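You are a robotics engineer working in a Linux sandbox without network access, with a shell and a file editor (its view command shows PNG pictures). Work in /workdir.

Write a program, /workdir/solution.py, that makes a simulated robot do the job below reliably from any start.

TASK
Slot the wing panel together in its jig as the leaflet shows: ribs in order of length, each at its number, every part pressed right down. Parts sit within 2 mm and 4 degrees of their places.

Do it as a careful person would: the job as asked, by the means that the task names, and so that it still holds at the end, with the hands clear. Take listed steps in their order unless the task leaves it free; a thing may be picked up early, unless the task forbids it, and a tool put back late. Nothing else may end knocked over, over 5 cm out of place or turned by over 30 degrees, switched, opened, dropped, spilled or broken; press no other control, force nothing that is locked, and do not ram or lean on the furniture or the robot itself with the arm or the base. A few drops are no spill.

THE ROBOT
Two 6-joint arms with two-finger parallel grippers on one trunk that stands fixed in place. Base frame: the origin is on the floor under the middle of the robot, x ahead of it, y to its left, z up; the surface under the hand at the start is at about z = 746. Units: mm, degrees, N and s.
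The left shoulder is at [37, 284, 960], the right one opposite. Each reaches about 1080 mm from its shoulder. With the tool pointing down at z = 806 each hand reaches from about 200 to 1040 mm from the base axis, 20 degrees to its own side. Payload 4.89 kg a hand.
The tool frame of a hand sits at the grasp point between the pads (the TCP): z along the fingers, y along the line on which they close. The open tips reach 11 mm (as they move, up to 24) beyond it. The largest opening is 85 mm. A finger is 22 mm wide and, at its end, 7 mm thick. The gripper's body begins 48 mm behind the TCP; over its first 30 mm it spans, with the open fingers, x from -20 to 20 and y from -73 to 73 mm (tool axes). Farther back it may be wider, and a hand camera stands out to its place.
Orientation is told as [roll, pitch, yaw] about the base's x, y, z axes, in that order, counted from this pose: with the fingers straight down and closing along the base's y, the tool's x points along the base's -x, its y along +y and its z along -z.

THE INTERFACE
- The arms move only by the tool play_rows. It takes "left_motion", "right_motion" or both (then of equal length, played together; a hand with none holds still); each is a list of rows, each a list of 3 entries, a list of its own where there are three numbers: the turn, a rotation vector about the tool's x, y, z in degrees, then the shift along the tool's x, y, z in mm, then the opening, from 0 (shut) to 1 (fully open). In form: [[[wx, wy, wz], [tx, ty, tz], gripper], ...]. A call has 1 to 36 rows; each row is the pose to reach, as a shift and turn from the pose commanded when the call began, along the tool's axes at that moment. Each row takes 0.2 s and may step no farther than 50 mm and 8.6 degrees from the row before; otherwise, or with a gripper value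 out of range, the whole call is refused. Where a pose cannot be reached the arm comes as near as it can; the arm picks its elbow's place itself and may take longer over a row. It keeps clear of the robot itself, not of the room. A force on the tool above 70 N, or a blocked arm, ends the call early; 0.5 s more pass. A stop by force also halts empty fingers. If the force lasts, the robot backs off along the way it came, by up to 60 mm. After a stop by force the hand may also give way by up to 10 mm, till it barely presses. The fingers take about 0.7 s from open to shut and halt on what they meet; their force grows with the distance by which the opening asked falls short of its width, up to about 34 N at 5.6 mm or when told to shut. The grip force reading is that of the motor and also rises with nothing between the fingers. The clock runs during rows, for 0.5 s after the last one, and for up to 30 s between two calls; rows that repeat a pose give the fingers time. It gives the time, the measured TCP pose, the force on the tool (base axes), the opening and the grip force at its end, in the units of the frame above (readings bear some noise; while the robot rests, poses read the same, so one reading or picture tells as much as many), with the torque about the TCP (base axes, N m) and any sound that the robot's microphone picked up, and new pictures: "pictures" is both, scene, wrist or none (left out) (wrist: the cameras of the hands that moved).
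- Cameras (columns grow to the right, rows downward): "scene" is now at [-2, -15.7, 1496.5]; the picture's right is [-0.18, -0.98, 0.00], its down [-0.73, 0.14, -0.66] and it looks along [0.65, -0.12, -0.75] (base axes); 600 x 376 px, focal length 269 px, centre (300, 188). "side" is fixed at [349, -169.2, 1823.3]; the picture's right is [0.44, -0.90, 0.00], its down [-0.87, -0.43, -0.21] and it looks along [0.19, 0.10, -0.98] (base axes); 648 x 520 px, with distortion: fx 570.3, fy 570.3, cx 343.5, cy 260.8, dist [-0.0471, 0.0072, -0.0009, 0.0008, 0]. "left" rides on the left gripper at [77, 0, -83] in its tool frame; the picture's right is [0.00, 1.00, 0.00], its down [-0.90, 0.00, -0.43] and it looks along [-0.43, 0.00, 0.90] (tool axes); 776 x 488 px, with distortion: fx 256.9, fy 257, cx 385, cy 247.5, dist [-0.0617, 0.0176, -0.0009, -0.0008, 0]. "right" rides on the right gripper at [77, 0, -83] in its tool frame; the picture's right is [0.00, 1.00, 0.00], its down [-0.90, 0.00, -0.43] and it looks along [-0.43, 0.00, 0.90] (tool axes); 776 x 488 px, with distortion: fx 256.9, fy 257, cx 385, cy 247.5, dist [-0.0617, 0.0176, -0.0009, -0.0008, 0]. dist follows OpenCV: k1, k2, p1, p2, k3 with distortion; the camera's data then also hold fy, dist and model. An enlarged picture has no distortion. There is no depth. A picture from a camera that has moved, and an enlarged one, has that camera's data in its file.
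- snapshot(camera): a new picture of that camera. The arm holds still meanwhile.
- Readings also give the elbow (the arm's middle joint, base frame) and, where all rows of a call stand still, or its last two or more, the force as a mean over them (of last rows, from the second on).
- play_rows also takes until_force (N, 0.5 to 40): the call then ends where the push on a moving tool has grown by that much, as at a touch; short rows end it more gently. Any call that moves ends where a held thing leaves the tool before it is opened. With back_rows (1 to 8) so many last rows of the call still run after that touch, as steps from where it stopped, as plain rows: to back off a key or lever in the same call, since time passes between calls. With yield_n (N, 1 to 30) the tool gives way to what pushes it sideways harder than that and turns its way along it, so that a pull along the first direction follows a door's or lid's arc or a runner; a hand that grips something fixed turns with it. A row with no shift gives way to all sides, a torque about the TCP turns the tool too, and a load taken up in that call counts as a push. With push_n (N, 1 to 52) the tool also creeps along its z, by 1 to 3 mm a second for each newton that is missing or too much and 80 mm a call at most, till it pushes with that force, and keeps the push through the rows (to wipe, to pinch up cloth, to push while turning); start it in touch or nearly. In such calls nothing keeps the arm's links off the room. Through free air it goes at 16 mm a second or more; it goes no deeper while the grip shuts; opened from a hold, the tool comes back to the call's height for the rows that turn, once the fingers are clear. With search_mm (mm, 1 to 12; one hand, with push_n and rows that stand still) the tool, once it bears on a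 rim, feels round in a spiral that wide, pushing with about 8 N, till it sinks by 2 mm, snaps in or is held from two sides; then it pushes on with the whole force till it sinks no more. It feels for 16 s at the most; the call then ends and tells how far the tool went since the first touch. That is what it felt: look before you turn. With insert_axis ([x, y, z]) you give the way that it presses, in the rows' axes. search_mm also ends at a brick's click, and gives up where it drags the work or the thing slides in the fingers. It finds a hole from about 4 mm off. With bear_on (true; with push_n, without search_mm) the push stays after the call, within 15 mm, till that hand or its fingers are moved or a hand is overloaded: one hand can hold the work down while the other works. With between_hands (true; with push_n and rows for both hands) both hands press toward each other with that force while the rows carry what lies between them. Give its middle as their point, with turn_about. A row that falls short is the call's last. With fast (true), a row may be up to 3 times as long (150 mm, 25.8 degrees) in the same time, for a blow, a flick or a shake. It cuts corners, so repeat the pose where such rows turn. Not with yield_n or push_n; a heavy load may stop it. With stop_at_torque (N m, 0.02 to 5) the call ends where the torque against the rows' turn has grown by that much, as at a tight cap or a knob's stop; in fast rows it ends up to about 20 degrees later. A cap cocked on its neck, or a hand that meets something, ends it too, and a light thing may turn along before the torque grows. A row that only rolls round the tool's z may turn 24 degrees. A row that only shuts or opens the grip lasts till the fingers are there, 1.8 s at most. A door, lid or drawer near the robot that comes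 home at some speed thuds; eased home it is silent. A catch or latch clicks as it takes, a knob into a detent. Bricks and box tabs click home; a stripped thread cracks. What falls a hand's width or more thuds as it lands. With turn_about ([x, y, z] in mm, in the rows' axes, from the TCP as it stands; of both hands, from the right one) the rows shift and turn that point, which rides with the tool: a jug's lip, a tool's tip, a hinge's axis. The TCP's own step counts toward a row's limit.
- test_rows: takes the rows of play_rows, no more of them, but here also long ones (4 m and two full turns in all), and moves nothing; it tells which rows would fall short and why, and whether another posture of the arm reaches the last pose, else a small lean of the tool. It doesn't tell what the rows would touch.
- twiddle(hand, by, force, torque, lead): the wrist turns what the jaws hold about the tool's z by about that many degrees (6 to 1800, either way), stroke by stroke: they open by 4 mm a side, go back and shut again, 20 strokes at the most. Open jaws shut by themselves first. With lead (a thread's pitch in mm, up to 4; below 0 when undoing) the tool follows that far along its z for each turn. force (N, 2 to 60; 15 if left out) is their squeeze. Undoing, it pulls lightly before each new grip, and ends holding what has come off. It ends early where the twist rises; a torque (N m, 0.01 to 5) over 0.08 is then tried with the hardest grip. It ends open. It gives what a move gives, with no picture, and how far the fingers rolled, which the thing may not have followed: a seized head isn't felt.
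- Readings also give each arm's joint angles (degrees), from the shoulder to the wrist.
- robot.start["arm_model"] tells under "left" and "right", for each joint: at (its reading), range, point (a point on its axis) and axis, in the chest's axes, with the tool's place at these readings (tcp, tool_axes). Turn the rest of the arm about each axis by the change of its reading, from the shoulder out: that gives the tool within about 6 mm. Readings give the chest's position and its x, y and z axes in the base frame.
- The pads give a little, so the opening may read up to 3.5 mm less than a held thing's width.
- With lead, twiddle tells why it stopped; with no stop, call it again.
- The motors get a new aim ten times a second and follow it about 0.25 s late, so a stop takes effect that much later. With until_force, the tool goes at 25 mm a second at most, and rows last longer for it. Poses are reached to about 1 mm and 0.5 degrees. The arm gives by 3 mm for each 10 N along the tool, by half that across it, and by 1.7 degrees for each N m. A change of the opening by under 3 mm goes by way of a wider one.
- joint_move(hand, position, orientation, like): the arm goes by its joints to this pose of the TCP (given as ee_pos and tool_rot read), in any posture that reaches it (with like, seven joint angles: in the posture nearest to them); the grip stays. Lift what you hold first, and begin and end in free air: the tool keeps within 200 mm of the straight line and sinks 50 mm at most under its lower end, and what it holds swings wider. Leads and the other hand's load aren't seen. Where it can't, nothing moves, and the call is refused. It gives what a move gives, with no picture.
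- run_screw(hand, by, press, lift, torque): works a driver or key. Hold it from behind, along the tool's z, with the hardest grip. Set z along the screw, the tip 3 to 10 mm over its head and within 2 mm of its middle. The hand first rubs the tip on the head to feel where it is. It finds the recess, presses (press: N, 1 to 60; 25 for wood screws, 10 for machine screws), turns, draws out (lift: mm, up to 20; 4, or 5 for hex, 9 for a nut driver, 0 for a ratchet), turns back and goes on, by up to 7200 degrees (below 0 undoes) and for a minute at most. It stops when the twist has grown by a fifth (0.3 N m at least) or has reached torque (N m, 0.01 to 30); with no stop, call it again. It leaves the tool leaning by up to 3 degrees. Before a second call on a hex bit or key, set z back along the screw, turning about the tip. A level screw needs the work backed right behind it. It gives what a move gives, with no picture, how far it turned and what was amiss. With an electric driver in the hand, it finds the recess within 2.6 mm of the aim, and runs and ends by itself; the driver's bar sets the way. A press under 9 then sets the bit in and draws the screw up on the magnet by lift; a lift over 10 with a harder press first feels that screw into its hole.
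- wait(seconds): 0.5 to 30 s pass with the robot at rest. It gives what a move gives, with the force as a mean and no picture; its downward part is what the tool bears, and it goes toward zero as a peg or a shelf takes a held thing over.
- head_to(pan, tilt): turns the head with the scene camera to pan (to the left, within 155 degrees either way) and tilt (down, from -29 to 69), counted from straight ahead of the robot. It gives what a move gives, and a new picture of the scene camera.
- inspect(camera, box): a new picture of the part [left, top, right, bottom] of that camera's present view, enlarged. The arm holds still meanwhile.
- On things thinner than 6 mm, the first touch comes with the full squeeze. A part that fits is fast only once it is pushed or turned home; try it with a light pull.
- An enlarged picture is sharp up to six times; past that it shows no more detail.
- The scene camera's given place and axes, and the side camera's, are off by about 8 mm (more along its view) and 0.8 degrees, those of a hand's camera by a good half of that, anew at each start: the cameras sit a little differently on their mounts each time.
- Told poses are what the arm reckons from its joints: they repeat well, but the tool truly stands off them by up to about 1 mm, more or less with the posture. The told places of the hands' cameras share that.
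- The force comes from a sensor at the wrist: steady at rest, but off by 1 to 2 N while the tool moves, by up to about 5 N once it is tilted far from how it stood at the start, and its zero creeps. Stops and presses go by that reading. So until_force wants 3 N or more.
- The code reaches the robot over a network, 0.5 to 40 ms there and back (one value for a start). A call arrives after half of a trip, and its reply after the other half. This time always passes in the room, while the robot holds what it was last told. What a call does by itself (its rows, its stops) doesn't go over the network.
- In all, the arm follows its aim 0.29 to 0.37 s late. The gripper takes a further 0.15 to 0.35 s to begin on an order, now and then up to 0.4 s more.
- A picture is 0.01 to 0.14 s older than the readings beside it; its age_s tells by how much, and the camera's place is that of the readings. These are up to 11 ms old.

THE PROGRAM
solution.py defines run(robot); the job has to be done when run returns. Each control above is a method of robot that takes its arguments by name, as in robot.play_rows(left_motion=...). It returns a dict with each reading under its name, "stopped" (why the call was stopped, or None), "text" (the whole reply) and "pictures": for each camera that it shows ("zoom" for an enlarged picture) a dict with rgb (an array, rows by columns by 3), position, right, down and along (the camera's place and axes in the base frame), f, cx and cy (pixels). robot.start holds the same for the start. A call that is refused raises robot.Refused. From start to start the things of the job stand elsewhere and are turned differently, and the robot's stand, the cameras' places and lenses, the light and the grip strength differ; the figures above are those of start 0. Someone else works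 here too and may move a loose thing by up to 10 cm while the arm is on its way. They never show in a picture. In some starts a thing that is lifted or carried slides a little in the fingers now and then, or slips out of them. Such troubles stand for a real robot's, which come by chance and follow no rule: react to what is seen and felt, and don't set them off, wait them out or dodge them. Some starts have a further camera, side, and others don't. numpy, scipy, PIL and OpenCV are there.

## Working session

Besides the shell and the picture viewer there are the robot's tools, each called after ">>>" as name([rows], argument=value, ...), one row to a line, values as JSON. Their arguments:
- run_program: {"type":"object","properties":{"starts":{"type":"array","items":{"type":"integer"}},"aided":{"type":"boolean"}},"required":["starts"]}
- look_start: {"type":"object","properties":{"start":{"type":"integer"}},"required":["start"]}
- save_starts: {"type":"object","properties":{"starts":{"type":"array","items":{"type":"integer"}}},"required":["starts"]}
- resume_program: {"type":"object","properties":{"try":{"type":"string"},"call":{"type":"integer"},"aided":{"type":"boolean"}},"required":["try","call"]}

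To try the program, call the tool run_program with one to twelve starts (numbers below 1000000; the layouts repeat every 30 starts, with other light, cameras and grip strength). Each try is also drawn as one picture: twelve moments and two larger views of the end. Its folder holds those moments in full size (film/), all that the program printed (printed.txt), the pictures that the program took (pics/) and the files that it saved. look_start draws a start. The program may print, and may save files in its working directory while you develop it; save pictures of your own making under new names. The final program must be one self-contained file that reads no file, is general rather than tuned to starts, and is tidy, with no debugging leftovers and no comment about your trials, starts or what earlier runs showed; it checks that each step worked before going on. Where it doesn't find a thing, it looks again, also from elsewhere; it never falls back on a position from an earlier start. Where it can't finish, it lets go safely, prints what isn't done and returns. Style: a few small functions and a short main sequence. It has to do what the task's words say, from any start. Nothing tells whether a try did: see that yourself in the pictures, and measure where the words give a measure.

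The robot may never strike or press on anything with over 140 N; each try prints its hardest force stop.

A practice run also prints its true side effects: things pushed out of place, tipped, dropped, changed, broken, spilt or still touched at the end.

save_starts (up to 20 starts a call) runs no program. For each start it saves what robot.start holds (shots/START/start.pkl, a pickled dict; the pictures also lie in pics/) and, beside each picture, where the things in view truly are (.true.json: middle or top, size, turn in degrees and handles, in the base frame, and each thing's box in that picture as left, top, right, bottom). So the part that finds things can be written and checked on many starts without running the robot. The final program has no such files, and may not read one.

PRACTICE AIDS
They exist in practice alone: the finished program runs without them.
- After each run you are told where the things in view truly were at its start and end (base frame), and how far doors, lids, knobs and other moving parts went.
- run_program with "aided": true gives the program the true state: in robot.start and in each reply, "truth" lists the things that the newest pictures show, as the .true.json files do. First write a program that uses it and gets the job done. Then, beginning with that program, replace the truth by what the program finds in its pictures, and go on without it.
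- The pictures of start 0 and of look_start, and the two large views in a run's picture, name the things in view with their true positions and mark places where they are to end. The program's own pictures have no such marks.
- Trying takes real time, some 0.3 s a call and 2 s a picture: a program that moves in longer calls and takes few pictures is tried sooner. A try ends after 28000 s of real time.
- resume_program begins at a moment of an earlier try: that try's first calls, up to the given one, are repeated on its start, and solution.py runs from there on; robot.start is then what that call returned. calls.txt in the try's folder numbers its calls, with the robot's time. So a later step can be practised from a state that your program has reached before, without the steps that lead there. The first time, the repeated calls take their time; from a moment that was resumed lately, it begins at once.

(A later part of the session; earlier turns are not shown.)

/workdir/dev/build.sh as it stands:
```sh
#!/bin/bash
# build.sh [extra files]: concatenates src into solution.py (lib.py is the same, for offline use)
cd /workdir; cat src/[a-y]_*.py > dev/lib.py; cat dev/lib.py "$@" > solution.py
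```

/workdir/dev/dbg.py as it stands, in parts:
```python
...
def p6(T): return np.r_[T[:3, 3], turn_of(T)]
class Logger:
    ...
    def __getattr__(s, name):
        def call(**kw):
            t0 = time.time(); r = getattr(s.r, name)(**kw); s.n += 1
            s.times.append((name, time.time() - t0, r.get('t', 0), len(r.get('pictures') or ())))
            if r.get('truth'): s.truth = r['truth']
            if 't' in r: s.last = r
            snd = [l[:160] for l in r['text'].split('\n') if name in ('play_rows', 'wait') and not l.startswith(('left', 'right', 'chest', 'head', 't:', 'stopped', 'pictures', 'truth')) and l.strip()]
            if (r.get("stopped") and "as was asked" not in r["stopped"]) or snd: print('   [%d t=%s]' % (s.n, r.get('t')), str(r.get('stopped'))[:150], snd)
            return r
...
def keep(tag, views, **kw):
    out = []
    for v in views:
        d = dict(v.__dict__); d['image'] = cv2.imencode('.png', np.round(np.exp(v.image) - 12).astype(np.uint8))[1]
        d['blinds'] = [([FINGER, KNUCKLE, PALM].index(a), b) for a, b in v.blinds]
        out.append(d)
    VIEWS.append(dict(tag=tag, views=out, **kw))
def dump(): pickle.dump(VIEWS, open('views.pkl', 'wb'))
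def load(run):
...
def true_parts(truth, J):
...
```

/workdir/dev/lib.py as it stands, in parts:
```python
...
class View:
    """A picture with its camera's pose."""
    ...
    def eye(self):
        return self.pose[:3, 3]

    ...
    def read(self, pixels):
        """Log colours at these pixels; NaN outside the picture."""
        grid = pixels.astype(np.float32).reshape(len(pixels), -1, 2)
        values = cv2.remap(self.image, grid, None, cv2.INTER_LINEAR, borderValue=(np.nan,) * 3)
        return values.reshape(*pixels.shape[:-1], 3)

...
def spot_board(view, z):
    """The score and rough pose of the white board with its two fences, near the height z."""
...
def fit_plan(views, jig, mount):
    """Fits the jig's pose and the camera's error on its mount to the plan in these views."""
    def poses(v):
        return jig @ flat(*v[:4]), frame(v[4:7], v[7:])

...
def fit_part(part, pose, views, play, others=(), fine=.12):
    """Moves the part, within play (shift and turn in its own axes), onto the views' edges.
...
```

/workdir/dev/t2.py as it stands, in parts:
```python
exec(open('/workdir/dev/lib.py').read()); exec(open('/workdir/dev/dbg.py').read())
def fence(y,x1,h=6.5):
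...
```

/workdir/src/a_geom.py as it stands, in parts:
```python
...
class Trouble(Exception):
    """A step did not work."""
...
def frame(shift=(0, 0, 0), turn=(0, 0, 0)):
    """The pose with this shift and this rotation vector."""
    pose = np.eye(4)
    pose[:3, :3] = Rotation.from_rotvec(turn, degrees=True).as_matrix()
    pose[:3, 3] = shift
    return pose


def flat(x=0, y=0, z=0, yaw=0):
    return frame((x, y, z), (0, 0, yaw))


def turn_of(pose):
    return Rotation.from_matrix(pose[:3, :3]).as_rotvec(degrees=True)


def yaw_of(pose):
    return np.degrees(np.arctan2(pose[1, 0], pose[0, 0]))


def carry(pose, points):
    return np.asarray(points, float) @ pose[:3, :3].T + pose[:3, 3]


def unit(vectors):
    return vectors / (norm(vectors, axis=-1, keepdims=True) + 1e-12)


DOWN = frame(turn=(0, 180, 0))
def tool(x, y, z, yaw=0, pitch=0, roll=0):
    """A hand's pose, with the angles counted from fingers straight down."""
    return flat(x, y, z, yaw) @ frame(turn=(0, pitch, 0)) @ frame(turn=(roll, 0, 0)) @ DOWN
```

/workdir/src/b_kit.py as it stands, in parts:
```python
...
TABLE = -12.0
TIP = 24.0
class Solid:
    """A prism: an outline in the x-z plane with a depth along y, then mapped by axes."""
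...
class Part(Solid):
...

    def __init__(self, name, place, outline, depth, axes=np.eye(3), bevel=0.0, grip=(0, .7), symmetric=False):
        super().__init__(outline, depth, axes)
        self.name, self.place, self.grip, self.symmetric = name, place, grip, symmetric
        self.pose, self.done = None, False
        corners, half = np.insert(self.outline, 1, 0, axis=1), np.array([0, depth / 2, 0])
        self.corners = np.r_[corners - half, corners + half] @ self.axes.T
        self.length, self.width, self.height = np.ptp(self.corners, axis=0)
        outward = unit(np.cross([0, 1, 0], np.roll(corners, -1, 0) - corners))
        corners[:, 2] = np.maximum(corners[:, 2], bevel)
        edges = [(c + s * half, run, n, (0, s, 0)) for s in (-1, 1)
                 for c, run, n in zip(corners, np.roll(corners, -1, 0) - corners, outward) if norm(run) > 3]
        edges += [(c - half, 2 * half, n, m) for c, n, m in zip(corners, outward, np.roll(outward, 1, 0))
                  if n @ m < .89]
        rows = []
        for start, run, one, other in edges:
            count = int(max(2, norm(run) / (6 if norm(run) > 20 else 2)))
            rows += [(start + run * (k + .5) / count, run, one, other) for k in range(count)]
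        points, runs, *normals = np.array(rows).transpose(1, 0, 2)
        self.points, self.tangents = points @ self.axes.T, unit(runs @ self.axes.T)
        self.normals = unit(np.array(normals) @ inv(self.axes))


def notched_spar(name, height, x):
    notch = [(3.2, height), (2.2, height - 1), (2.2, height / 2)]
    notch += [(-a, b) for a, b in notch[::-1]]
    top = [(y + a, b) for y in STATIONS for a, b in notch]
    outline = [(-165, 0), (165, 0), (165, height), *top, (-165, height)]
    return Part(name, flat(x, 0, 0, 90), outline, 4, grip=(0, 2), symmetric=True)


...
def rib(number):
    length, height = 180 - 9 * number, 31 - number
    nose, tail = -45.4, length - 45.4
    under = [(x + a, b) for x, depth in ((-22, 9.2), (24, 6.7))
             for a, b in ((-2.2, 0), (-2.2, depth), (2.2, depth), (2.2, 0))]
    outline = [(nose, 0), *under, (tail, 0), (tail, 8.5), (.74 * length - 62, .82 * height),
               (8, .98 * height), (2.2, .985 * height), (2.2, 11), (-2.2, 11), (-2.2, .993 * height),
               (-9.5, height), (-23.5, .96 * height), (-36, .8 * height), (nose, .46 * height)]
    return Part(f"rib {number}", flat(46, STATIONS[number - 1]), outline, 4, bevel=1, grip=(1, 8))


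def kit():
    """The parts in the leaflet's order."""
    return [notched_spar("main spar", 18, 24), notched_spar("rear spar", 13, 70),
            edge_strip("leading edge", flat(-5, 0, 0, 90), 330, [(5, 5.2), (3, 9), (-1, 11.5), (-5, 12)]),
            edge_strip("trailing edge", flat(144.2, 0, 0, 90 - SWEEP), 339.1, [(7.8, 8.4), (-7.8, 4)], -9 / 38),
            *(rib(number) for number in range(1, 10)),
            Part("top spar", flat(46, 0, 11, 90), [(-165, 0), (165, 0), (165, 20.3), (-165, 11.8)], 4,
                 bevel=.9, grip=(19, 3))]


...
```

View /workdir/pics/m.png

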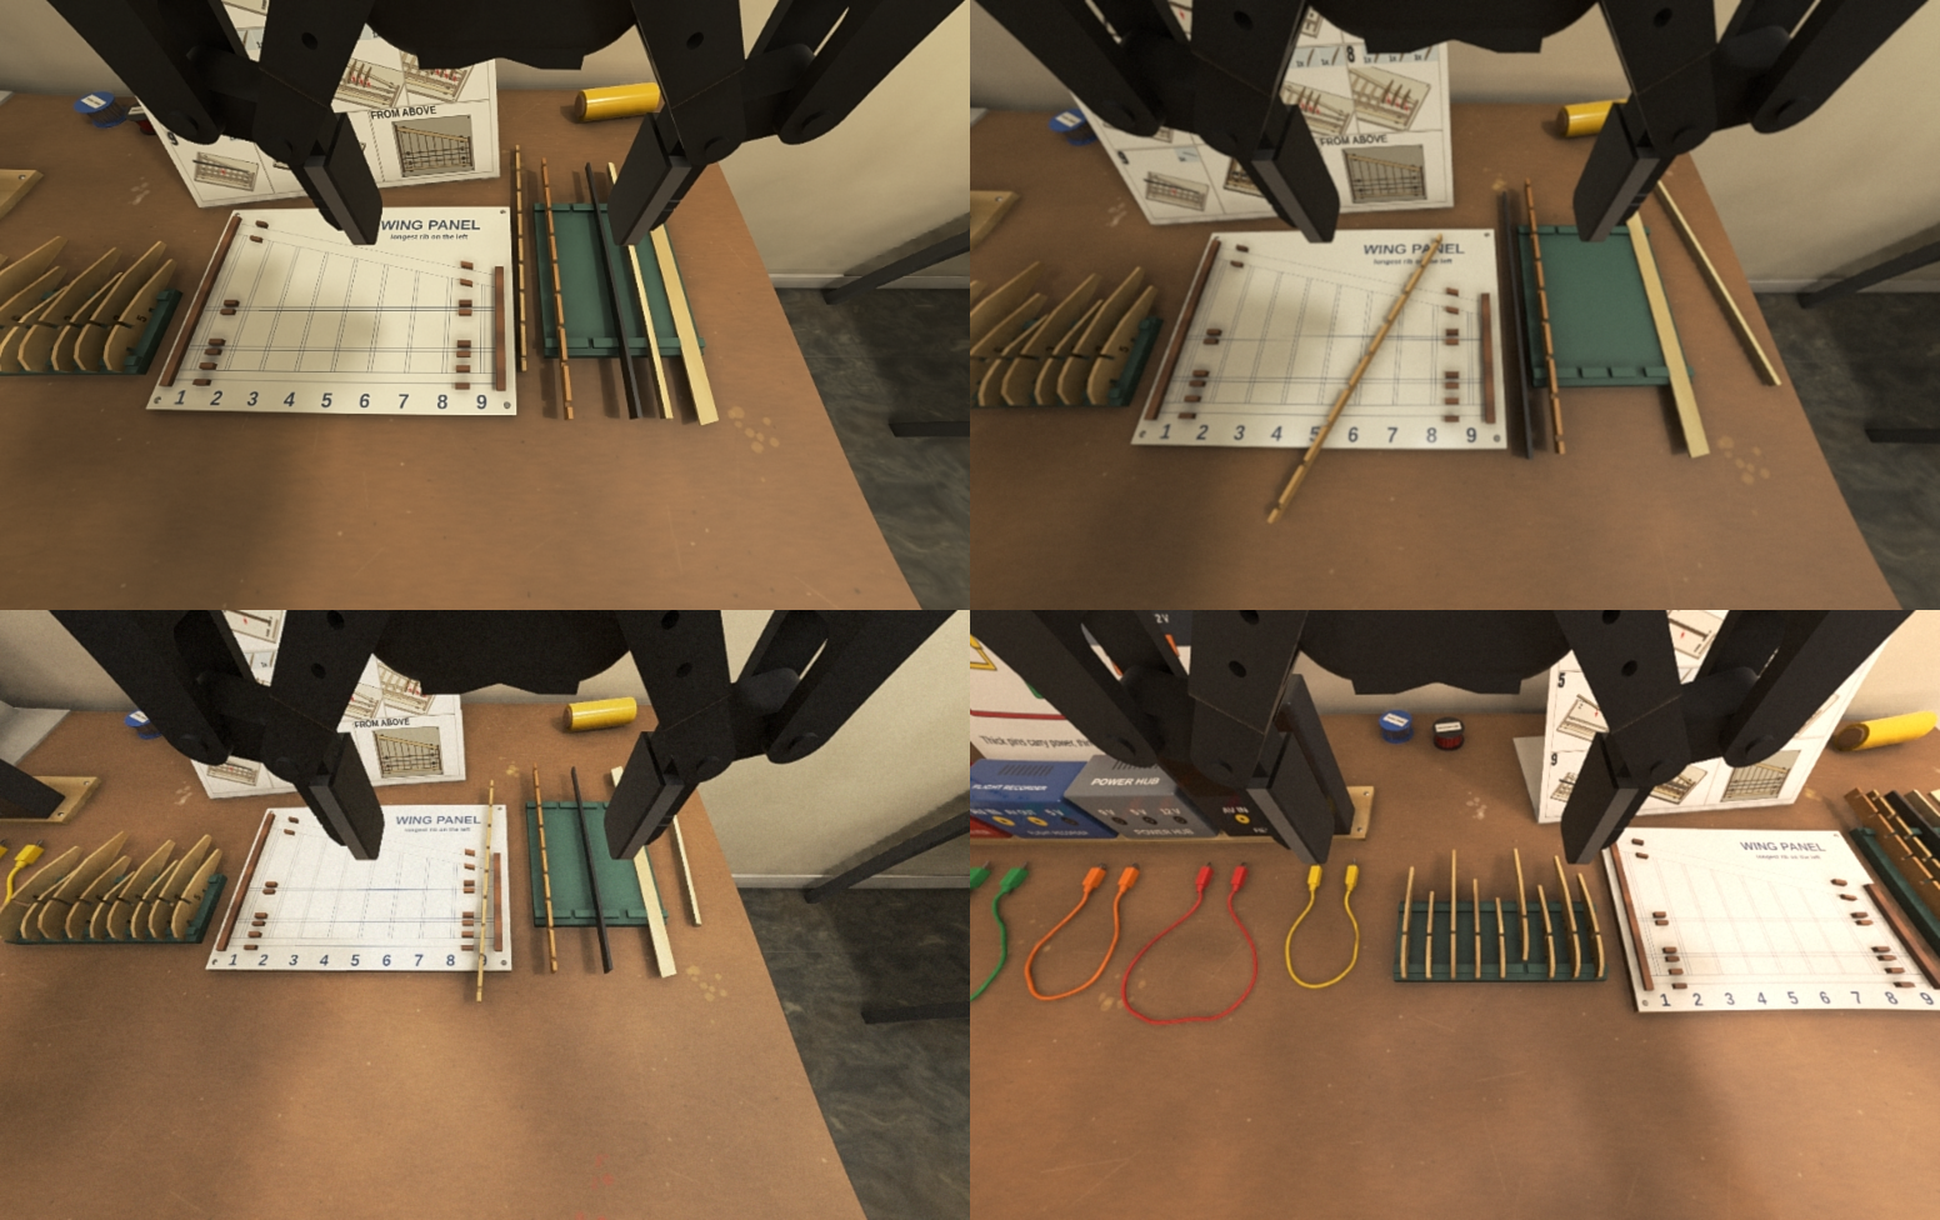

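```bash
cd /workdir; cat > src/e_hand.py <<'E'
# ---------------------------------------------------------------- the hands

CAMERA = frame((77, 0, -83)) @ np.array([[0, -.9023, -.4311, 0], [1, 0, 0, 0], [0, -.4311, .9023, 0], [0, 0, 0, 1]])
FINGER = Solid([(-12, -24), (12, -24), (12, 1), (-12, 1)], 9)
KNUCKLE = Solid([(-20, -100), (20, -100), (20, -24), (-20, -24)], 44)
PALM = Solid([(-38, -120), (38, -120), (38, -46), (-38, -46)], 80)
STILL = [np.eye(4)] * 2
CRUISE = 95.0


class Hand:
    """One arm, with its camera, moved and read in the jig's frame."""

    def __init__(self, robot, side, jig):
        self.robot, self.side, self.jig = robot, side, jig
        self.sign = 1 if side == "left" else -1
        self.mount, self.gap = np.eye(4), 85.0
        self.other = self.part = self.hold = None
        self.note(robot.start)

    def note(self, reply):
        roll, pitch, yaw = reply[f"{self.side}_tool_rot"]
        self.told = tool(*reply[f"{self.side}_ee_pos"], yaw, pitch, roll)
        self.opening = reply[f"{self.side}_opening"]

    @property
    def pose(self):
        return inv(self.jig) @ self.told

    @property
    def load(self):
        """The pose of the part in the fingers."""
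        return self.pose @ self.hold

    def play(self, poses, **options):
        """Runs through these poses, given in the tool's present frame."""
        rows = [[turn_of(pose).tolist(), pose[:3, 3].tolist(), self.gap / 85] for pose in poses]
        reply = self.robot.play_rows(**{f"{self.side}_motion": rows}, **options)
        self.note(reply)
        self.other.note(reply)
        if self.part and (self.opening < 1.5 or "left the tool" in str(reply["stopped"])):
            lost, self.part = self.part, None
            raise Trouble(f"the {lost.name} slipped out of the fingers")
        return reply

    def move(self, *targets, gap=None, stride=40, **options):
        """Goes straight from pose to pose; unless it is feeling its way, it has to arrive."""
        self.gap = self.gap if gap is None else gap
        path, last = [], self.pose
        for target in targets:
            swing = yaw_of(target @ DOWN) - yaw_of(last @ DOWN)
            lean = turn_of(inv(flat(yaw=swing) @ last) @ target)
            shift = target[:3, 3] - last[:3, 3]
            count = int(max(norm(shift) / stride, (abs(swing) + norm(lean)) / 8)) + 1
            for share in np.arange(1, count + 1) / count:
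                path.append(flat(yaw=swing * share) @ last @ frame(turn=lean * share))
                path[-1][:3, 3] = last[:3, 3] + shift * share
            last = target
        path.append(last)
        while path:
            count = len(path) if len(path) <= 30 else 25
            reply = self.play([inv(self.pose) @ pose for pose in path[:count]], **(options if count == len(path) else {}))
            if "until_force" not in options and not near(self.pose, path[count - 1], 8, 5):
                raise Trouble(f"the {self.side} arm did not get where it was sent")
            path = path[count:]
        return reply

    def travel(self, *targets, **options):
        """Rises clear of everything on the bench, then goes from pose to pose."""
        return self.move(raised(self.pose, CRUISE), *targets, **options)

    def settle(self, target):
        """Goes to a pose in free air and takes out what is left of the error."""
        for _ in range(3):
            self.move(target, stride=15)
            if norm((self.pose - target)[:2, 3]) < .4 and near(self.pose, target, 1, .25):
                return

    def nudge(self, shift, rows=1, **options):
        """Shifts the commanded pose, along the jig's axes."""
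        shift = np.array(shift, float) @ self.pose[:3, :3]
        return self.play([frame(shift * (k + 1) / rows) for k in range(rows)], **options)

    def grip(self, gap):
        self.gap = gap
        self.play(STILL)

    def release(self):
        """Opens a little and draws straight back."""
        self.part = None
        self.grip(self.opening + 7)
        self.play([frame((0, 0, -step)) for step in (8, 22, 40)])

    def fingers(self):
        """Solids that stand for the gripper, with their poses."""
        reach = TIP - 13 * (self.opening / 85) ** 2.5
        sides = [(solid, self.pose @ frame((0, side * (self.opening / 2 + out), z)))
                 for solid, out, z in ((FINGER, 4, reach), (FINGER, 4, reach - 14), (KNUCKLE, 19, reach - 10))
                 for side in (-1, 1)]
        return [*sides, (PALM, self.pose)]

    def adopt(self, picture):
        view = View(picture)
        view.pose = inv(self.jig) @ view.told @ self.mount
        view.blinds = self.fingers() + self.other.fingers()
        return view

    def look(self, *targets, **options):
        """Moves and takes a picture."""
        reply = self.move(*targets, targets[-1], pictures="wrist", **options)
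        return self.adopt(reply["pictures"][self.side])

    def zoom(self, points):
        """An enlarged picture that holds these points."""
        local = carry(inv(self.pose @ CAMERA @ self.mount), points)
        slopes = local[:, :2] / np.maximum(local[:, 2:], 10)
        r2 = np.minimum((slopes ** 2).sum(1, keepdims=True), 3)
        pixels = slopes * (1 - .06 * r2 + .018 * r2 ** 2) * self.focal + self.centre
        half = np.clip(np.ptp(pixels, axis=0) / 2 + 18, (66, 42), (380, 240))
        middle = np.clip((pixels.min(0) + pixels.max(0)) / 2, half, self.size - half - 1)
        reply = self.robot.inspect(camera=self.side, box=np.r_[middle - half, middle + half].astype(int).tolist())
        return self.adopt(reply["pictures"]["zoom"])

    def calibrate(self):
        """Finds the jig and the camera's true place by looking at the plan from several sides."""
        first = self.look(tool(130, 0, 190))
        self.focal, self.centre, self.size = first.focal, first.centre, np.array(first.image.shape[1::-1])
        first.pose = first.told
        score, self.jig = spot_board(first, self.jig[2, 3])
        if score < .45:
            raise Trouble("the jig is not under the hand")
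        turns = [(0, -20, 0), (100, 0, 20), (0, 15, 0), (-100, 0, -20)]
        views = [self.look(tool(90, 0, 110, *turn)) for turn in turns]
        self.jig, self.mount, share = fit_plan([first, *views], *fit_plan([first], self.jig, self.mount)[:2])
        print(self.side, 'cal', self.jig[:3, 3], round(yaw_of(self.jig), 2), self.mount[:3, 3], turn_of(self.mount), round(share, 2))  #DBG
        if share < .5:
            raise Trouble("the plan on the jig was not recognised")

    def rest(self):
        """Rises and goes aside."""
        aside = tool(-40, 400 * self.sign, 220)
        if not near(self.pose, aside, 8, 5):
            self.travel(aside)

    def make_room(self, pose):
        """Sends the other hand aside if it is close to this pose."""
        if norm((self.other.pose - pose)[:2, 3]) < 230:
            self.other.rest()


E
python - <<'E'
import re
p='/workdir/src/a_geom.py'; s=open(p).read()
s=s.replace('''def unit(vectors):''','''def near(pose, other, mm, degrees):
    return norm((pose - other)[:3, 3]) < mm and norm(turn_of(inv(pose) @ other)) < degrees


def raised(pose, z):
    """The pose, lifted to at least this height."""
    return flat(z=max(0, z - pose[2, 3])) @ pose


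def unit(vectors):''')
open(p,'w').write(s)
E
cat > src/g_work.py <<'E'
# ---------------------------------------------------------------- picking and fitting a part

def around(part, parts):
    """The other parts with their poses."""
    return [(other, other.pose) for other in parts if other is not part and other.pose is not None]


def places(part):
    return [part.place, part.place @ flat(yaw=180)][:1 + part.symmetric]


def grips(part, others):
    """The ways to take a standing part from above, best first, as tool poses in its frame."""
    def twist(grip):
        return min(abs(yaw_of(part.pose @ grip @ DOWN)) + 1.5 * abs(yaw_of(place @ grip @ DOWN)) for place in places(part))

    obstacles = np.concatenate([carry(pose, other.points) for other, pose in others])
    steps = (0, -38, 38, -76, 76) if part.long else (0,)
    for step in steps:
        for aside in (0, 2.5, -2.5):
            grip = min((flat(part.grip[0] + step, aside, part.grip[1] + TIP, yaw) @ DOWN for yaw in (0, 180)), key=twist)
            x, y, z = carry(inv(part.pose @ grip), obstacles).T
            if not ((abs(x) < 13) & (abs(y) < part.width / 2 + 12) & (z < TIP)).any():
                yield grip


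def confirm(part, view, others, play):
    """Checks in a new picture that the part still stands where it did."""
    pose, sides, ends = fit_part(part, part.pose, [view], play, others)
    note(part.name + ' look', [view], pose, part.pose, sides, ends)  #DBG
    if sides < .6:
        raise Trouble(f"the {part.name} is no longer where it was")
    return pose, ends


def pick(hand, part, others):
    """Takes a standing part from above and lifts it."""
    hand.make_room(part.pose)
    for number, grip in enumerate(grips(part, others)):
        if number == 0:
            above = part.pose @ grip @ frame((25, 0, -120) if part.long else (-30, 0, -75))
            part.pose, ends = confirm(part, hand.look(raised(hand.pose, CRUISE), above, gap=85), others, (6, 6, 0, 0, 0, 2))
            if ends < .5:
                raise Trouble(f"the {part.name} is no longer where it was")
        over = flat(z=part.height + 3) @ part.pose @ grip
        confirm(part, hand.look(over, gap=part.width + 8), others, (0, 2, 0, 0, 0, .5))
        hand.move(part.pose @ grip, stride=5, until_force=8)
        if hand.pose[2, 3] < (part.pose @ grip)[2, 3] + 2:
            hand.grip(0)
            if abs(hand.opening - part.width) > 2:
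                hand.release()
                raise Trouble(f"the {part.name} was not between the fingers")
            hand.part, hand.hold = part, inv(hand.pose) @ part.pose
            hand.hold[1, 3] = 0
            hand.move(flat(z=12) @ hand.pose, raised(hand.load, 45) @ inv(hand.hold), stride=20)
            return
        note(part.name + ' blocked', [], hand.pose, part.pose @ grip)  #DBG
        hand.move(over, stride=15)
    raise Trouble(f"there is no room to take the {part.name}")


def bring(hand, poses, height):
    """Carries the held part to this height over the handiest of these poses, which it returns."""
    goal = min(poses, key=lambda pose: abs(yaw_of(pose @ inv(hand.hold) @ DOWN)))
    start, end = raised(hand.load, 45), raised(goal, 45)
    way = [flat(min(0, 50 - pose[0, 3])) @ pose for pose in (start, end)]
    hand.move(*(pose @ inv(hand.hold) for pose in (*way, end, flat(z=height) @ goal)))
    return goal


def station(part):
    """Where the free hand watches a part go in."""
    x, y = part.place[:2, 3]
    return tool(-150, 40, 150, 0, -35) if part.long else tool(x + 20, y - 170, 130, 90, -25)


def anchored(view, part, others):
    """Corrects a picture of a rib by the seated spars that it shows."""
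    shifts = []
    for spar, pose in others[:0 if part.long else 2]:
        found, share, _ = fit_part(spar, pose, [view], (0, 2, 0, 0, 0, 0), [pair for pair in others if pair[0] is not spar])
        if share > .7:
            shifts.append((found - pose)[:3, 3])
    if shifts:
        view.pose = frame(-np.mean(shifts, 0)) @ view.pose
    return view


def measure_hold(hand, others):
    """Sees with both cameras how the part sits in the fingers."""
    part = hand.part
    views = [hand.other.zoom(carry(hand.load, part.points)), hand.zoom(carry(hand.pose, [[0, 0, 15], [90, 0, 15]]))]
    views = [anchored(view, part, others + [(part, hand.load)]) for view in views]
    pose, sides, ends = fit_part(part, hand.load, views, (8, .8, 6, .5, 5, .4), others)
    note(part.name + ' held', views, pose, hand.load, sides, ends)  #DBG
    if min(sides, ends) < .55:
        raise Trouble(f"the {part.name} was not recognised in the fingers")
    hand.hold = inv(hand.pose) @ pose


def seat(hand, place, others):
    """Lowers the held part into its slots, feeling for them, and presses it down."""
    part = hand.part
    for _ in range(4):
        measure_hold(hand, others)
        hand.settle(flat(z=part.lift) @ place @ inv(hand.hold))
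        for _ in range(2):
            hand.nudge((0, 0, place[2, 3] - hand.load[2, 3] - 2), 8, until_force=4)
            note(part.name + ' down', [], hand.load, place)  #DBG
            if hand.load[2, 3] < place[2, 3] + 1.5:
                break
            hand.play(STILL, push_n=8, search_mm=2)
            note(part.name + ' search', [], hand.load, place)  #DBG
            if hand.load[2, 3] < place[2, 3] + 1.5:
                break
        if hand.load[2, 3] < place[2, 3] + 1.5:
            for _ in range(3 * part.long):
                slide = (inv(hand.load) @ place)[0, 3]
                if abs(slide) > .5:
                    hand.nudge(slide * place[:3, 0], 2)
            hand.play(STILL * 2, push_n=15)
            note(part.name + ' press', [], hand.load, place)  #DBG
            return
        hand.move(flat(z=place[2, 3] + part.lift - hand.load[2, 3]) @ hand.pose, stride=8)
    raise Trouble(f"the {part.name} does not go into its slots")


def fit(hand, part, others):
    """Picks a part, seats it and checks it with the other hand's camera."""
    watcher, post = hand.other, station(part)
    if norm((part.pose - post)[:2, 3]) < 230:
        watcher.rest()
    elif not near(watcher.pose, post, 3, 2):
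        watcher.travel(post, gap=85)
    pick(hand, part, others)
    place = bring(hand, places(part), part.lift)
    if not near(watcher.pose, post, 3, 2):
        watcher.travel(post, gap=85)
    seat(hand, place, others)
    hand.release()
    view = anchored(watcher.zoom(carry(place, part.points)), part, others + [(part, place)])
    part.pose, sides, ends = fit_part(part, place, [view], (3, .5, 6, .5, 2, .4), others)
    note(part.name + ' after', [view], part.pose, place, sides, ends)  #DBG
    if min(sides, ends) < .55 or not part.seated():
        raise Trouble(f"the {part.name} is not down in its place")


def park(hand, others):
    """Stands the held part on the bench in front of the jig."""
    obstacles = np.concatenate([carry(pose, other.points) for other, pose in others])
    x = max((-100, -140, -180), key=lambda x: min(35, np.maximum(abs(obstacles[:, 0] - x), abs(obstacles[:, 1]) - 180).min()))
    hand.make_room(flat(x))
    bring(hand, [flat(x, 0, TABLE, yaw) for yaw in (90, -90)], 12)
    hand.nudge((0, 0, -16), 8, until_force=4)
    hand.part.pose = flat(*hand.load[:2, 3], TABLE, yaw_of(hand.load))
    hand.release()


E
python - <<'E'
p='/workdir/src/b_kit.py'; s=open(p).read()
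s=s.replace('''    def __init__(self, name, place, outline, depth, axes=np.eye(3), bevel=0.0, grip=(0, .7), symmetric=False):
        super().__init__(outline, depth, axes)
        self.name, self.place, self.grip, self.symmetric = name, place, grip, symmetric
        self.pose, self.done = None, False
''','''    def __init__(self, name, place, outline, depth, axes=np.eye(3), bevel=0.0, grip=(0, .7), lift=14, symmetric=False):
        super().__init__(outline, depth, axes)
        self.name, self.place, self.grip, self.lift, self.symmetric = name, place, grip, lift, symmetric
        self.pose = None
''')
s=s.replace('''        outward = unit(''','''        self.long = self.length > 200
        outward = unit(''')
s=s.replace('''self.normals = unit(np.array(normals) @ inv(self.axes))
''','''self.normals = unit(np.array(normals) @ inv(self.axes))

    def seated(self):
        """Whether it was last seen right down in its place."""
        if self.pose is None:
            return False
        turned = self.symmetric and self.pose[:3, 0] @ self.place[:3, 0] < 0
        errors = carry(self.pose @ flat(yaw=180 * turned), self.corners) - carry(self.place, self.corners)
        return norm(errors[:, :2].mean(0)) < 1.7 and abs(errors[:, :2]).max() < 4 and errors[:, 2].max() < 1.8
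''')
s=s.replace("bevel=1, grip=(1, 8))","bevel=1, grip=(1, 8), lift=23)").replace("bevel=.9, grip=(19, 3))","bevel=.9, grip=(19, 3), lift=24)")
open(p,'w').write(s)
E
cat >> dev/dbg.py <<'E'
LOG = [None]
def note(tag, views, pose=None, ref=None, *shares):
    r = LOG[0]
    if views: keep(tag, views, pose=pose, ref=ref, truth=list(r.truth) if r else None, n=r and r.n)
    print('%4d %5.0f %-22s' % (r.n if r else 0, r.last['t'] if r else 0, tag), p6(inv(ref) @ pose) if ref is not None else '', *['%.2f' % s for s in shares])
E
cat > dev/base3.py <<'E'
def run(robot):
    robot = LOG[0] = Logger(robot)
    try: go(robot)
    finally: dump()
def survey(L, R, parts, robot, extra=False):
    sv = []
    L.rest()
    for x, y in ((150, -290), (150, 0)) + ((0, -60),) * extra: sv.append(R.look(raised(R.pose, CRUISE), tool(x, y, 230, 0, 15), gap=85))
    T = true_parts(robot.truth, R.jig)
    R.move(tool(150, -430, 230, 0, 15)); sv.append(R.look(R.pose)); T.update(true_parts(robot.truth, R.jig))
    for y in (335,) + (90,) * extra: sv.append(L.look(raised(L.pose, CRUISE), tool(150, y, 230, 0, 15), gap=85)); T.update(true_parts(robot.truth, R.jig))
    keep('survey', sv, truth=T, n=robot.n)
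    for part in parts:
        if part.name not in T: print('NOT IN VIEW', part.name); continue
        pose, tilt, ft = T[part.name]
        if part.pose is not None and not near(pose, part.pose, 2.5, 2) and not (part.symmetric and near(pose @ flat(yaw=180), part.pose, 2.5, 2)):
            print('  CHANGED', part.name, part.pose[:3, 3], round(yaw_of(part.pose)), '->', pose[:3, 3], round(yaw_of(pose)), tilt, ft)
        elif part.pose is not None and part.seated(): continue
        part.pose = pose; part.lying = tilt > 8
def go(robot):
    score, jig = spot_board(View(robot.start['pictures']['scene']), 752)
    L, R = Hand(robot, 'left', jig), Hand(robot, 'right', jig)
    L.other, R.other = R, L
    L.rest(); R.calibrate(); R.rest(); L.calibrate()
    print('JIG', R.jig[:3, 3].round(2).tolist(), round(yaw_of(R.jig), 3), L.jig[:3, 3].round(2).tolist(), round(yaw_of(L.jig), 3))
    parts = kit()
    for attempt in range(5):
        try:
            survey(L, R, parts, robot, attempt > 0)
            for part in parts:
                if part.seated() or part.lying: continue
                for loose in parts[parts.index(part) + 1:]:
                    x, y, z = carry(loose.pose, loose.points).T
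                    if not loose.seated() and not loose.lying and ((abs(x - 85) < 105) & (abs(y) < 170)).any():
                        h = R if loose.long else L
                        pick(h, loose, around(loose, parts)); park(h, around(loose, parts))
                fit(R if part.long else L, part, around(part, parts))
            break
        except Trouble as e:
            print('TROUBLE', robot.n, e)
            for h in (L, R):
                if h.part: park(h, around(h.part, parts))
    survey(L, R, parts, robot)
    R.rest(); L.rest()
    print('END', [p.name for p in parts if not p.seated()])
E
dev/build.sh dev/dbg.py dev/base3.py; python -c "import solution"
```

```text
(no output)
```

>>> run_program(starts=[16], aided=true)

```text
start 16: the program ran to its end; ended at 523 s after 292 calls; force stops 0; side effects: none; picture: runs/016_start16/film.png
truly, at the start (base frame, mm): wing rib middle [609.0, 463.0, 766.0], turned -90.0 degrees; wing rib middle [591.0, 436.0, 764.0], turned -90.0 degrees; wing rib middle [622.0, 409.0, 767.0], turned -90.0 degrees; wing rib middle [600.0, 382.0, 765.0], turned -90.0 degrees; wing rib middle [586.0, 355.0, 763.0], turned -90.0 degrees; wing rib middle [613.0, 328.0, 766.0], turned -90.0 degrees; wing rib middle [595.0, 301.0, 764.0], turned -90.0 degrees; wing rib middle [618.0, 274.0, 767.0], turned -90.0 degrees; wing rib middle [604.0, 247.0, 765.0], turned -90.0 degrees; main spar middle [660.0, -212.0, 761.0], turned 0.0 degrees; rear spar middle [707.0, -177.0, 746.0], turned -1.0 degrees; top spar middle [660.0, -274.0, 762.0], turned 0.0 degrees; leading edge strip middle [660.0, -307.0, 758.0], turned 0.0 degrees; trailing edge strip middle [660.0, -346.0, 756.0], turned 0.0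 degrees; yellow video plug middle [679.0, 545.0, 746.0], turned -90.0 degrees; yellow video lead middle [586.0, 569.0, 743.0]
truly, at the end (base frame, mm): wing rib middle [612.0, 58.0, 765.0], turned -90.0 degrees; wing rib middle [594.0, -94.0, 764.0], turned -90.0 degrees; wing rib middle [626.0, 172.0, 767.0], turned -90.0 degrees; wing rib middle [603.0, -18.0, 765.0], turned -90.0 degrees; wing rib middle [589.0, -133.0, 763.0], turned -90.0 degrees; wing rib middle [617.0, 96.0, 766.0], turned -90.0 degrees; wing rib middle [598.0, -56.0, 764.0], turned -90.0 degrees; wing rib middle [621.0, 134.0, 767.0], turned -90.0 degrees; wing rib middle [608.0, 20.0, 765.0], turned -90.0 degrees; main spar middle [564.0, 19.0, 761.0], turned 90.0 degrees; rear spar middle [610.0, 19.0, 758.0], turned -90.0 degrees; top spar middle [586.0, 21.0, 773.0], turned -90.0 degrees; leading edge strip middle [535.0, 20.0, 758.0], turned -90.0 degrees; trailing edge strip middle [684.0, 19.0, 756.0], turned -103.0 degrees; yellow video lead middle [586.0, 569.0, 743.0]; yellow video plug middle [679.0, 545.0, 746.0], turned -90.0 degrees
       [-0.05 -0.12  0.42 -0.1   0.    0.4 ] 0.88 0.96
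 216   388 rib 7 look             [ 0.51 -0.49  0.    0.    0.   -0.15] 1.00 1.00
 217   390 rib 7 look             [ 0.   -0.08  0.    0.    0.   -0.  ] 1.00 0.93
 223   398 rib 7 held             [ 0.12  0.56  1.15 -0.15  0.06 -0.16] 0.80 0.93
 227   404 rib 7 down             [-0.16  0.22  0.85  0.25  0.06 -0.11]
 228   406 rib 7 press            [-0.06  0.12  0.85  0.25  0.06 -0.11]
 231   409 rib 7 after            [ 0.27 -0.38  0.87 -0.05  0.03  0.03] 0.90 0.87
 233   414 rib 8 look             [ 0.32 -0.42  0.    0.    0.   -0.14] 1.00 1.00
 234   416 rib 8 look             [ 0.   -0.12  0.    0.    0.   -0.05] 1.00 0.98
 240   426 rib 8 held             [ 0.12  0.43 -0.03 -0.45  1.29 -0.32] 0.83 0.90
 244   431 rib 8 down             [-0.28  0.51  8.64 -0.15  0.09  0.23]
   [245 t=436.2] stopped in row 2 (left hand): it sank and bears again, or is held from two sides; the commanded pose is now the measured one ['the left tool went since the first touch: [1.0, 0.2, -8.9]']
 245   436 rib 8 search           [ 1.11  0.46 -0.56 -0.25  0.29  0.03]
 246   438 rib 8 press            [ 1.21  0.36 -0.56 -0.25  0.29  0.03]
 249   441 rib 8 after            [ 0.44 -0.25  0.57  0.1   0.    0.16] 0.81 0.79
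 251   446 rib 9 look             [ 0.51 -0.51  0.    0.    0.   -0.1 ] 1.00 0.91
 252   448 rib 9 look             [ 0.  -0.2  0.   0.   0.  -0.1] 1.00 0.92
 258   457 rib 9 held             [-0.41  0.82  0.64 -0.4  -0.   -0.08] 0.82 0.85
 262   463 rib 9 down             [ 0.61 -0.24  9.25 -0.    0.2   0.02]
   [263 t=469.2] stopped in row 2 (left hand): it sank and bears again, or is held from two sides; the commanded pose is now the measured one ['the left tool went since the first touch: [-1.0, -0.4, -8.3]']
 263   469 rib 9 search           [-0.34 -0.31  0.54  0.6  -0.6  -0.47]
 264   471 rib 9 press            [-0.25 -0.41  0.54  0.6  -0.6  -0.37]
 267   474 rib 9 after            [ 0.15 -0.33  0.39  0.    0.19  0.04] 0.84 0.67
 269   481 top spar look          [ 0.6   1.06  0.    0.    0.   -0.2 ] 0.99 1.00
 270   483 top spar look          [-0.   -0.17  0.    0.    0.    0.02] 1.00 0.00
 276   492 top spar held          [-1.09  0.32 -0.6   0.1  -0.1  -0.24] 0.95 1.00
 280   497 top spar down          [ 0.45  0.23 -0.57  0.3  -0.   -0.05]
 281   499 top spar press         [ 0.56  0.03 -0.67  0.3  -0.   -0.05]
 284   502 top spar after         [ 0.33  0.2  -0.6   0.1  -0.   -0.07] 0.90 1.00
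END []
```

```bash
cd /workdir; ls runs/016_start16; grep -v "look\|press" runs/016_start16/printed.txt | cut -c1-130 | head -60
```

```text
calls.txt
film
film.png
pics
printed.txt
solution.py
views.pkl
right cal [539.37  19.66 752.21] -0.2 [2.44 1.03 0.41] [-0.19  0.02  0.01] 0.86
left cal [540.01  20.44 751.53] -0.09 [4.07 1.   0.55] [-0.21  0.25  0.02] 0.9
JIG [539.37, 19.66, 752.21] -0.196 [540.01, 20.44, 751.53] -0.086
  27    75 main spar held         [ 0.35 -0.49 -0.08  0.3  -0.05 -0.26] 0.95 0.85
  31    80 main spar down         [ 0.21 -0.1  -0.29 -0.1  -0.15 -0.15]
  35    85 main spar after        [ 0.09  0.2  -0.32 -0.1  -0.03 -0.08] 0.91 0.89
  38    92 rear spar blocked      [-0.   -0.36 -4.6  -0.3   0.3  -0.24]
  41    96 rear spar blocked      [-0.34  0.45 -4.6   0.2  -0.2  -0.24]
  44   100 rear spar blocked      [  0.35  -0.27 -10.1   -0.2    0.3    0.26]
  47   104 rear spar blocked      [-0.88  0.91 -6.    0.3  -0.4  -0.44]
  50   107 rear spar blocked      [ -0.27  -0.9  -10.5   -0.1   -0.3    0.16]
  53   111 rear spar blocked      [  0.05   0.29 -10.2   -0.1   -0.3   -0.44]
  56   115 rear spar blocked      [ 0.01 -0.32 -4.3  -0.1  -0.    0.06]
  59   119 rear spar blocked      [ 0.07  0.18 -4.4   0.3  -0.1  -0.34]
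  62   123 rear spar blocked      [ -0.33   0.19 -10.1    0.2   -0.    -0.24]
  70   134 rear spar held         [-1.14 -0.01 -0.22 -0.    0.01 -0.04] 0.96 0.88
  74   140 rear spar down         [-0.11 -0.74 -0.36 -0.    0.11 -0.28]
  78   145 rear spar after        [-0.23 -0.3  -0.41  0.15 -0.03  0.05] 0.95 0.82
  86   159 leading edge held      [-0.77  0.24 -0.08 -0.2   0.   -0.29] 1.00 0.94
  89   163 leading edge down      [ 0.56 -0.5   3.6   0.   -0.6   0.12]
   [90 t=170.1] stopped in row 2 (right hand): it sank and bears again, or is held from two sides; the commanded pose is now the m
  90   170 leading edge search    [-1.06 -0.35 -0.36  0.59  1.3   0.22]
  95   175 leading edge after     [-0.21 -0.05 -0.16 -0.2   0.    0.12] 0.97 1.00
 103   190 trailing edge held     [-2.33  0.16 -0.4  -0.35 -0.03 -0.02] 0.91 0.95
 107   195 trailing edge down     [ 0.44 -0.57  4.98 -0.25 -0.43  0.1 ]
   [108 t=206.0] stopped in row 2 (right hand): it sank and bears again, or is held from two sides; the commanded pose is now the 
 108   206 trailing edge search   [-0.38 -0.43 -0.73 -0.36  1.57  0.71]
 112   210 trailing edge after    [ 0.13  0.4  -0.36 -0.35  0.    0.14] 0.95 0.81
 121   231 rib 1 held             [ 0.15  0.66  0.64 -0.05  0.17  0.09] 0.97 0.91
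 124   235 rib 1 down             [ 0.01  0.13  8.83 -0.05  0.07  0.19]
   [125 t=252.9] None ['the left tool went since the first touch: [0.8, -0.5, -0.2]']
 125   253 rib 1 search           [ 1.01 -0.21  0.14  0.45 -0.13  0.99]
 129   257 rib 1 after            [ 0.6   0.35 -0.    0.    0.    0.28] 0.97 0.90
 138   270 rib 2 held             [ 0.05  0.7   0.24 -0.35  0.08  0.02] 0.98 0.92
 140   274 rib 2 down             [ 0.54  0.19 -0.06 -0.15 -0.02  0.03]
 144   278 rib 2 after            [ 0.51 -0.4   0.32 -0.45  0.   -0.04] 0.98 0.96
 153   292 rib 3 held             [-0.12  0.48  0.56  0.    0.15  0.12] 0.98 0.95
 157   297 rib 3 down             [ 0.   -0.27  0.45  0.1   0.35 -0.16]
 161   302 rib 3 after            [ 0.19 -0.12  0.18 -0.15 -0.   -0.27] 0.95 0.95
 170   317 rib 4 held             [ 0.38  0.4   0.6  -0.4  -0.04 -0.2 ] 0.94 1.00
 174   323 rib 4 down             [ 0.05 -0.18  0.29  0.2  -0.34 -0.3 ]
 178   328 rib 4 after            [-0.   -0.1   0.36 -0.3  -0.   -0.23] 0.97 0.96
 187   340 rib 5 held             [ 0.35  0.4   0.69 -0.4   0.05 -0.19] 0.84 1.00
 191   346 rib 5 down             [ 0.02 -0.36  9.28  0.1   0.25 -0.12]
   [192 t=350.7] stopped in row 2 (left hand): it sank and bears again, or is held from two sides; the commanded pose is now the m
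 192   351 rib 5 search           [ 0.3  -0.69  0.49  0.8  -0.25 -0.62]
 196   356 rib 5 after            [ 0.09 -0.42  0.16 -0.2   0.2  -0.2 ] 0.95 0.96
 205   371 rib 6 held             [-0.04  0.27  0.46 -0.35 -0.11 -0.3 ] 0.82 0.99
 209   376 rib 6 down             [ 0.49  0.57  6.26  0.15 -0.11  0.22]
   [210 t=379.0] stopped in row 2 (left hand): it sank and bears again, or is held from two sides; the commanded pose is now the m
 210   379 rib 6 search           [-0.06  0.17  0.05 -0.05 -0.21  0.22]
 214   384 rib 6 after            [-0.05 -0.12  0.42 -0.1   0.    0.4 ] 0.88 0.96
 223   398 rib 7 held             [ 0.12  0.56  1.15 -0.15  0.06 -0.16] 0.80 0.93
 227   404 rib 7 down             [-0.16  0.22  0.85  0.25  0.06 -0.11]
 231   409 rib 7 after            [ 0.27 -0.38  0.87 -0.05  0.03  0.03] 0.90 0.87
 240   426 rib 8 held             [ 0.12  0.43 -0.03 -0.45  1.29 -0.32] 0.83 0.90
 244   431 rib 8 down             [-0.28  0.51  8.64 -0.15  0.09  0.23]
   [245 t=436.2] stopped in row 2 (left hand): it sank and bears again, or is held from two sides; the commanded pose is now the m
 245   436 rib 8 search           [ 1.11  0.46 -0.56 -0.25  0.29  0.03]
 249   441 rib 8 after            [ 0.44 -0.25  0.57  0.1   0.    0.16] 0.81 0.79
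```

```bash
cd /workdir; python - <<'E'
p='/workdir/src/g_work.py'; s=open(p).read()
s=s.replace("if hand.pose[2, 3] < (part.pose @ grip)[2, 3] + 2:","if hand.pose[2, 3] - TIP - part.pose[2, 3] < max(part.grip[1] + 1.5, min(part.height - 6, 11)):")
open(p,'w').write(s)
p='/workdir/dev/dbg.py'; s=open(p).read()
s=s.replace("""if (r.get("stopped") and "as was asked" not in r["stopped"]) or snd: print""","""snd = [l for l in snd if 'since the first touch' not in l]
            if (r.get("stopped") and "as was asked" not in r["stopped"] and 'it sank' not in r['stopped']) or snd: print""")
s=s.replace("def dump():","def dump(): print('.\\n' * 700); dump2()\ndef dump2():")
open(p,'w').write(s)
E
sed -i "s/print('.\\\\n' \* 700); dump2()/print(' ' * 2600); dump2()/" dev/dbg.py; grep -n "def dump" dev/dbg.py
dev/build.sh dev/dbg.py dev/base3.py; python -c "import solution"
```

```text
35:def dump(): print(' ' * 2600); dump2()
36:def dump2(): pickle.dump(VIEWS, open('views.pkl', 'wb'))
```

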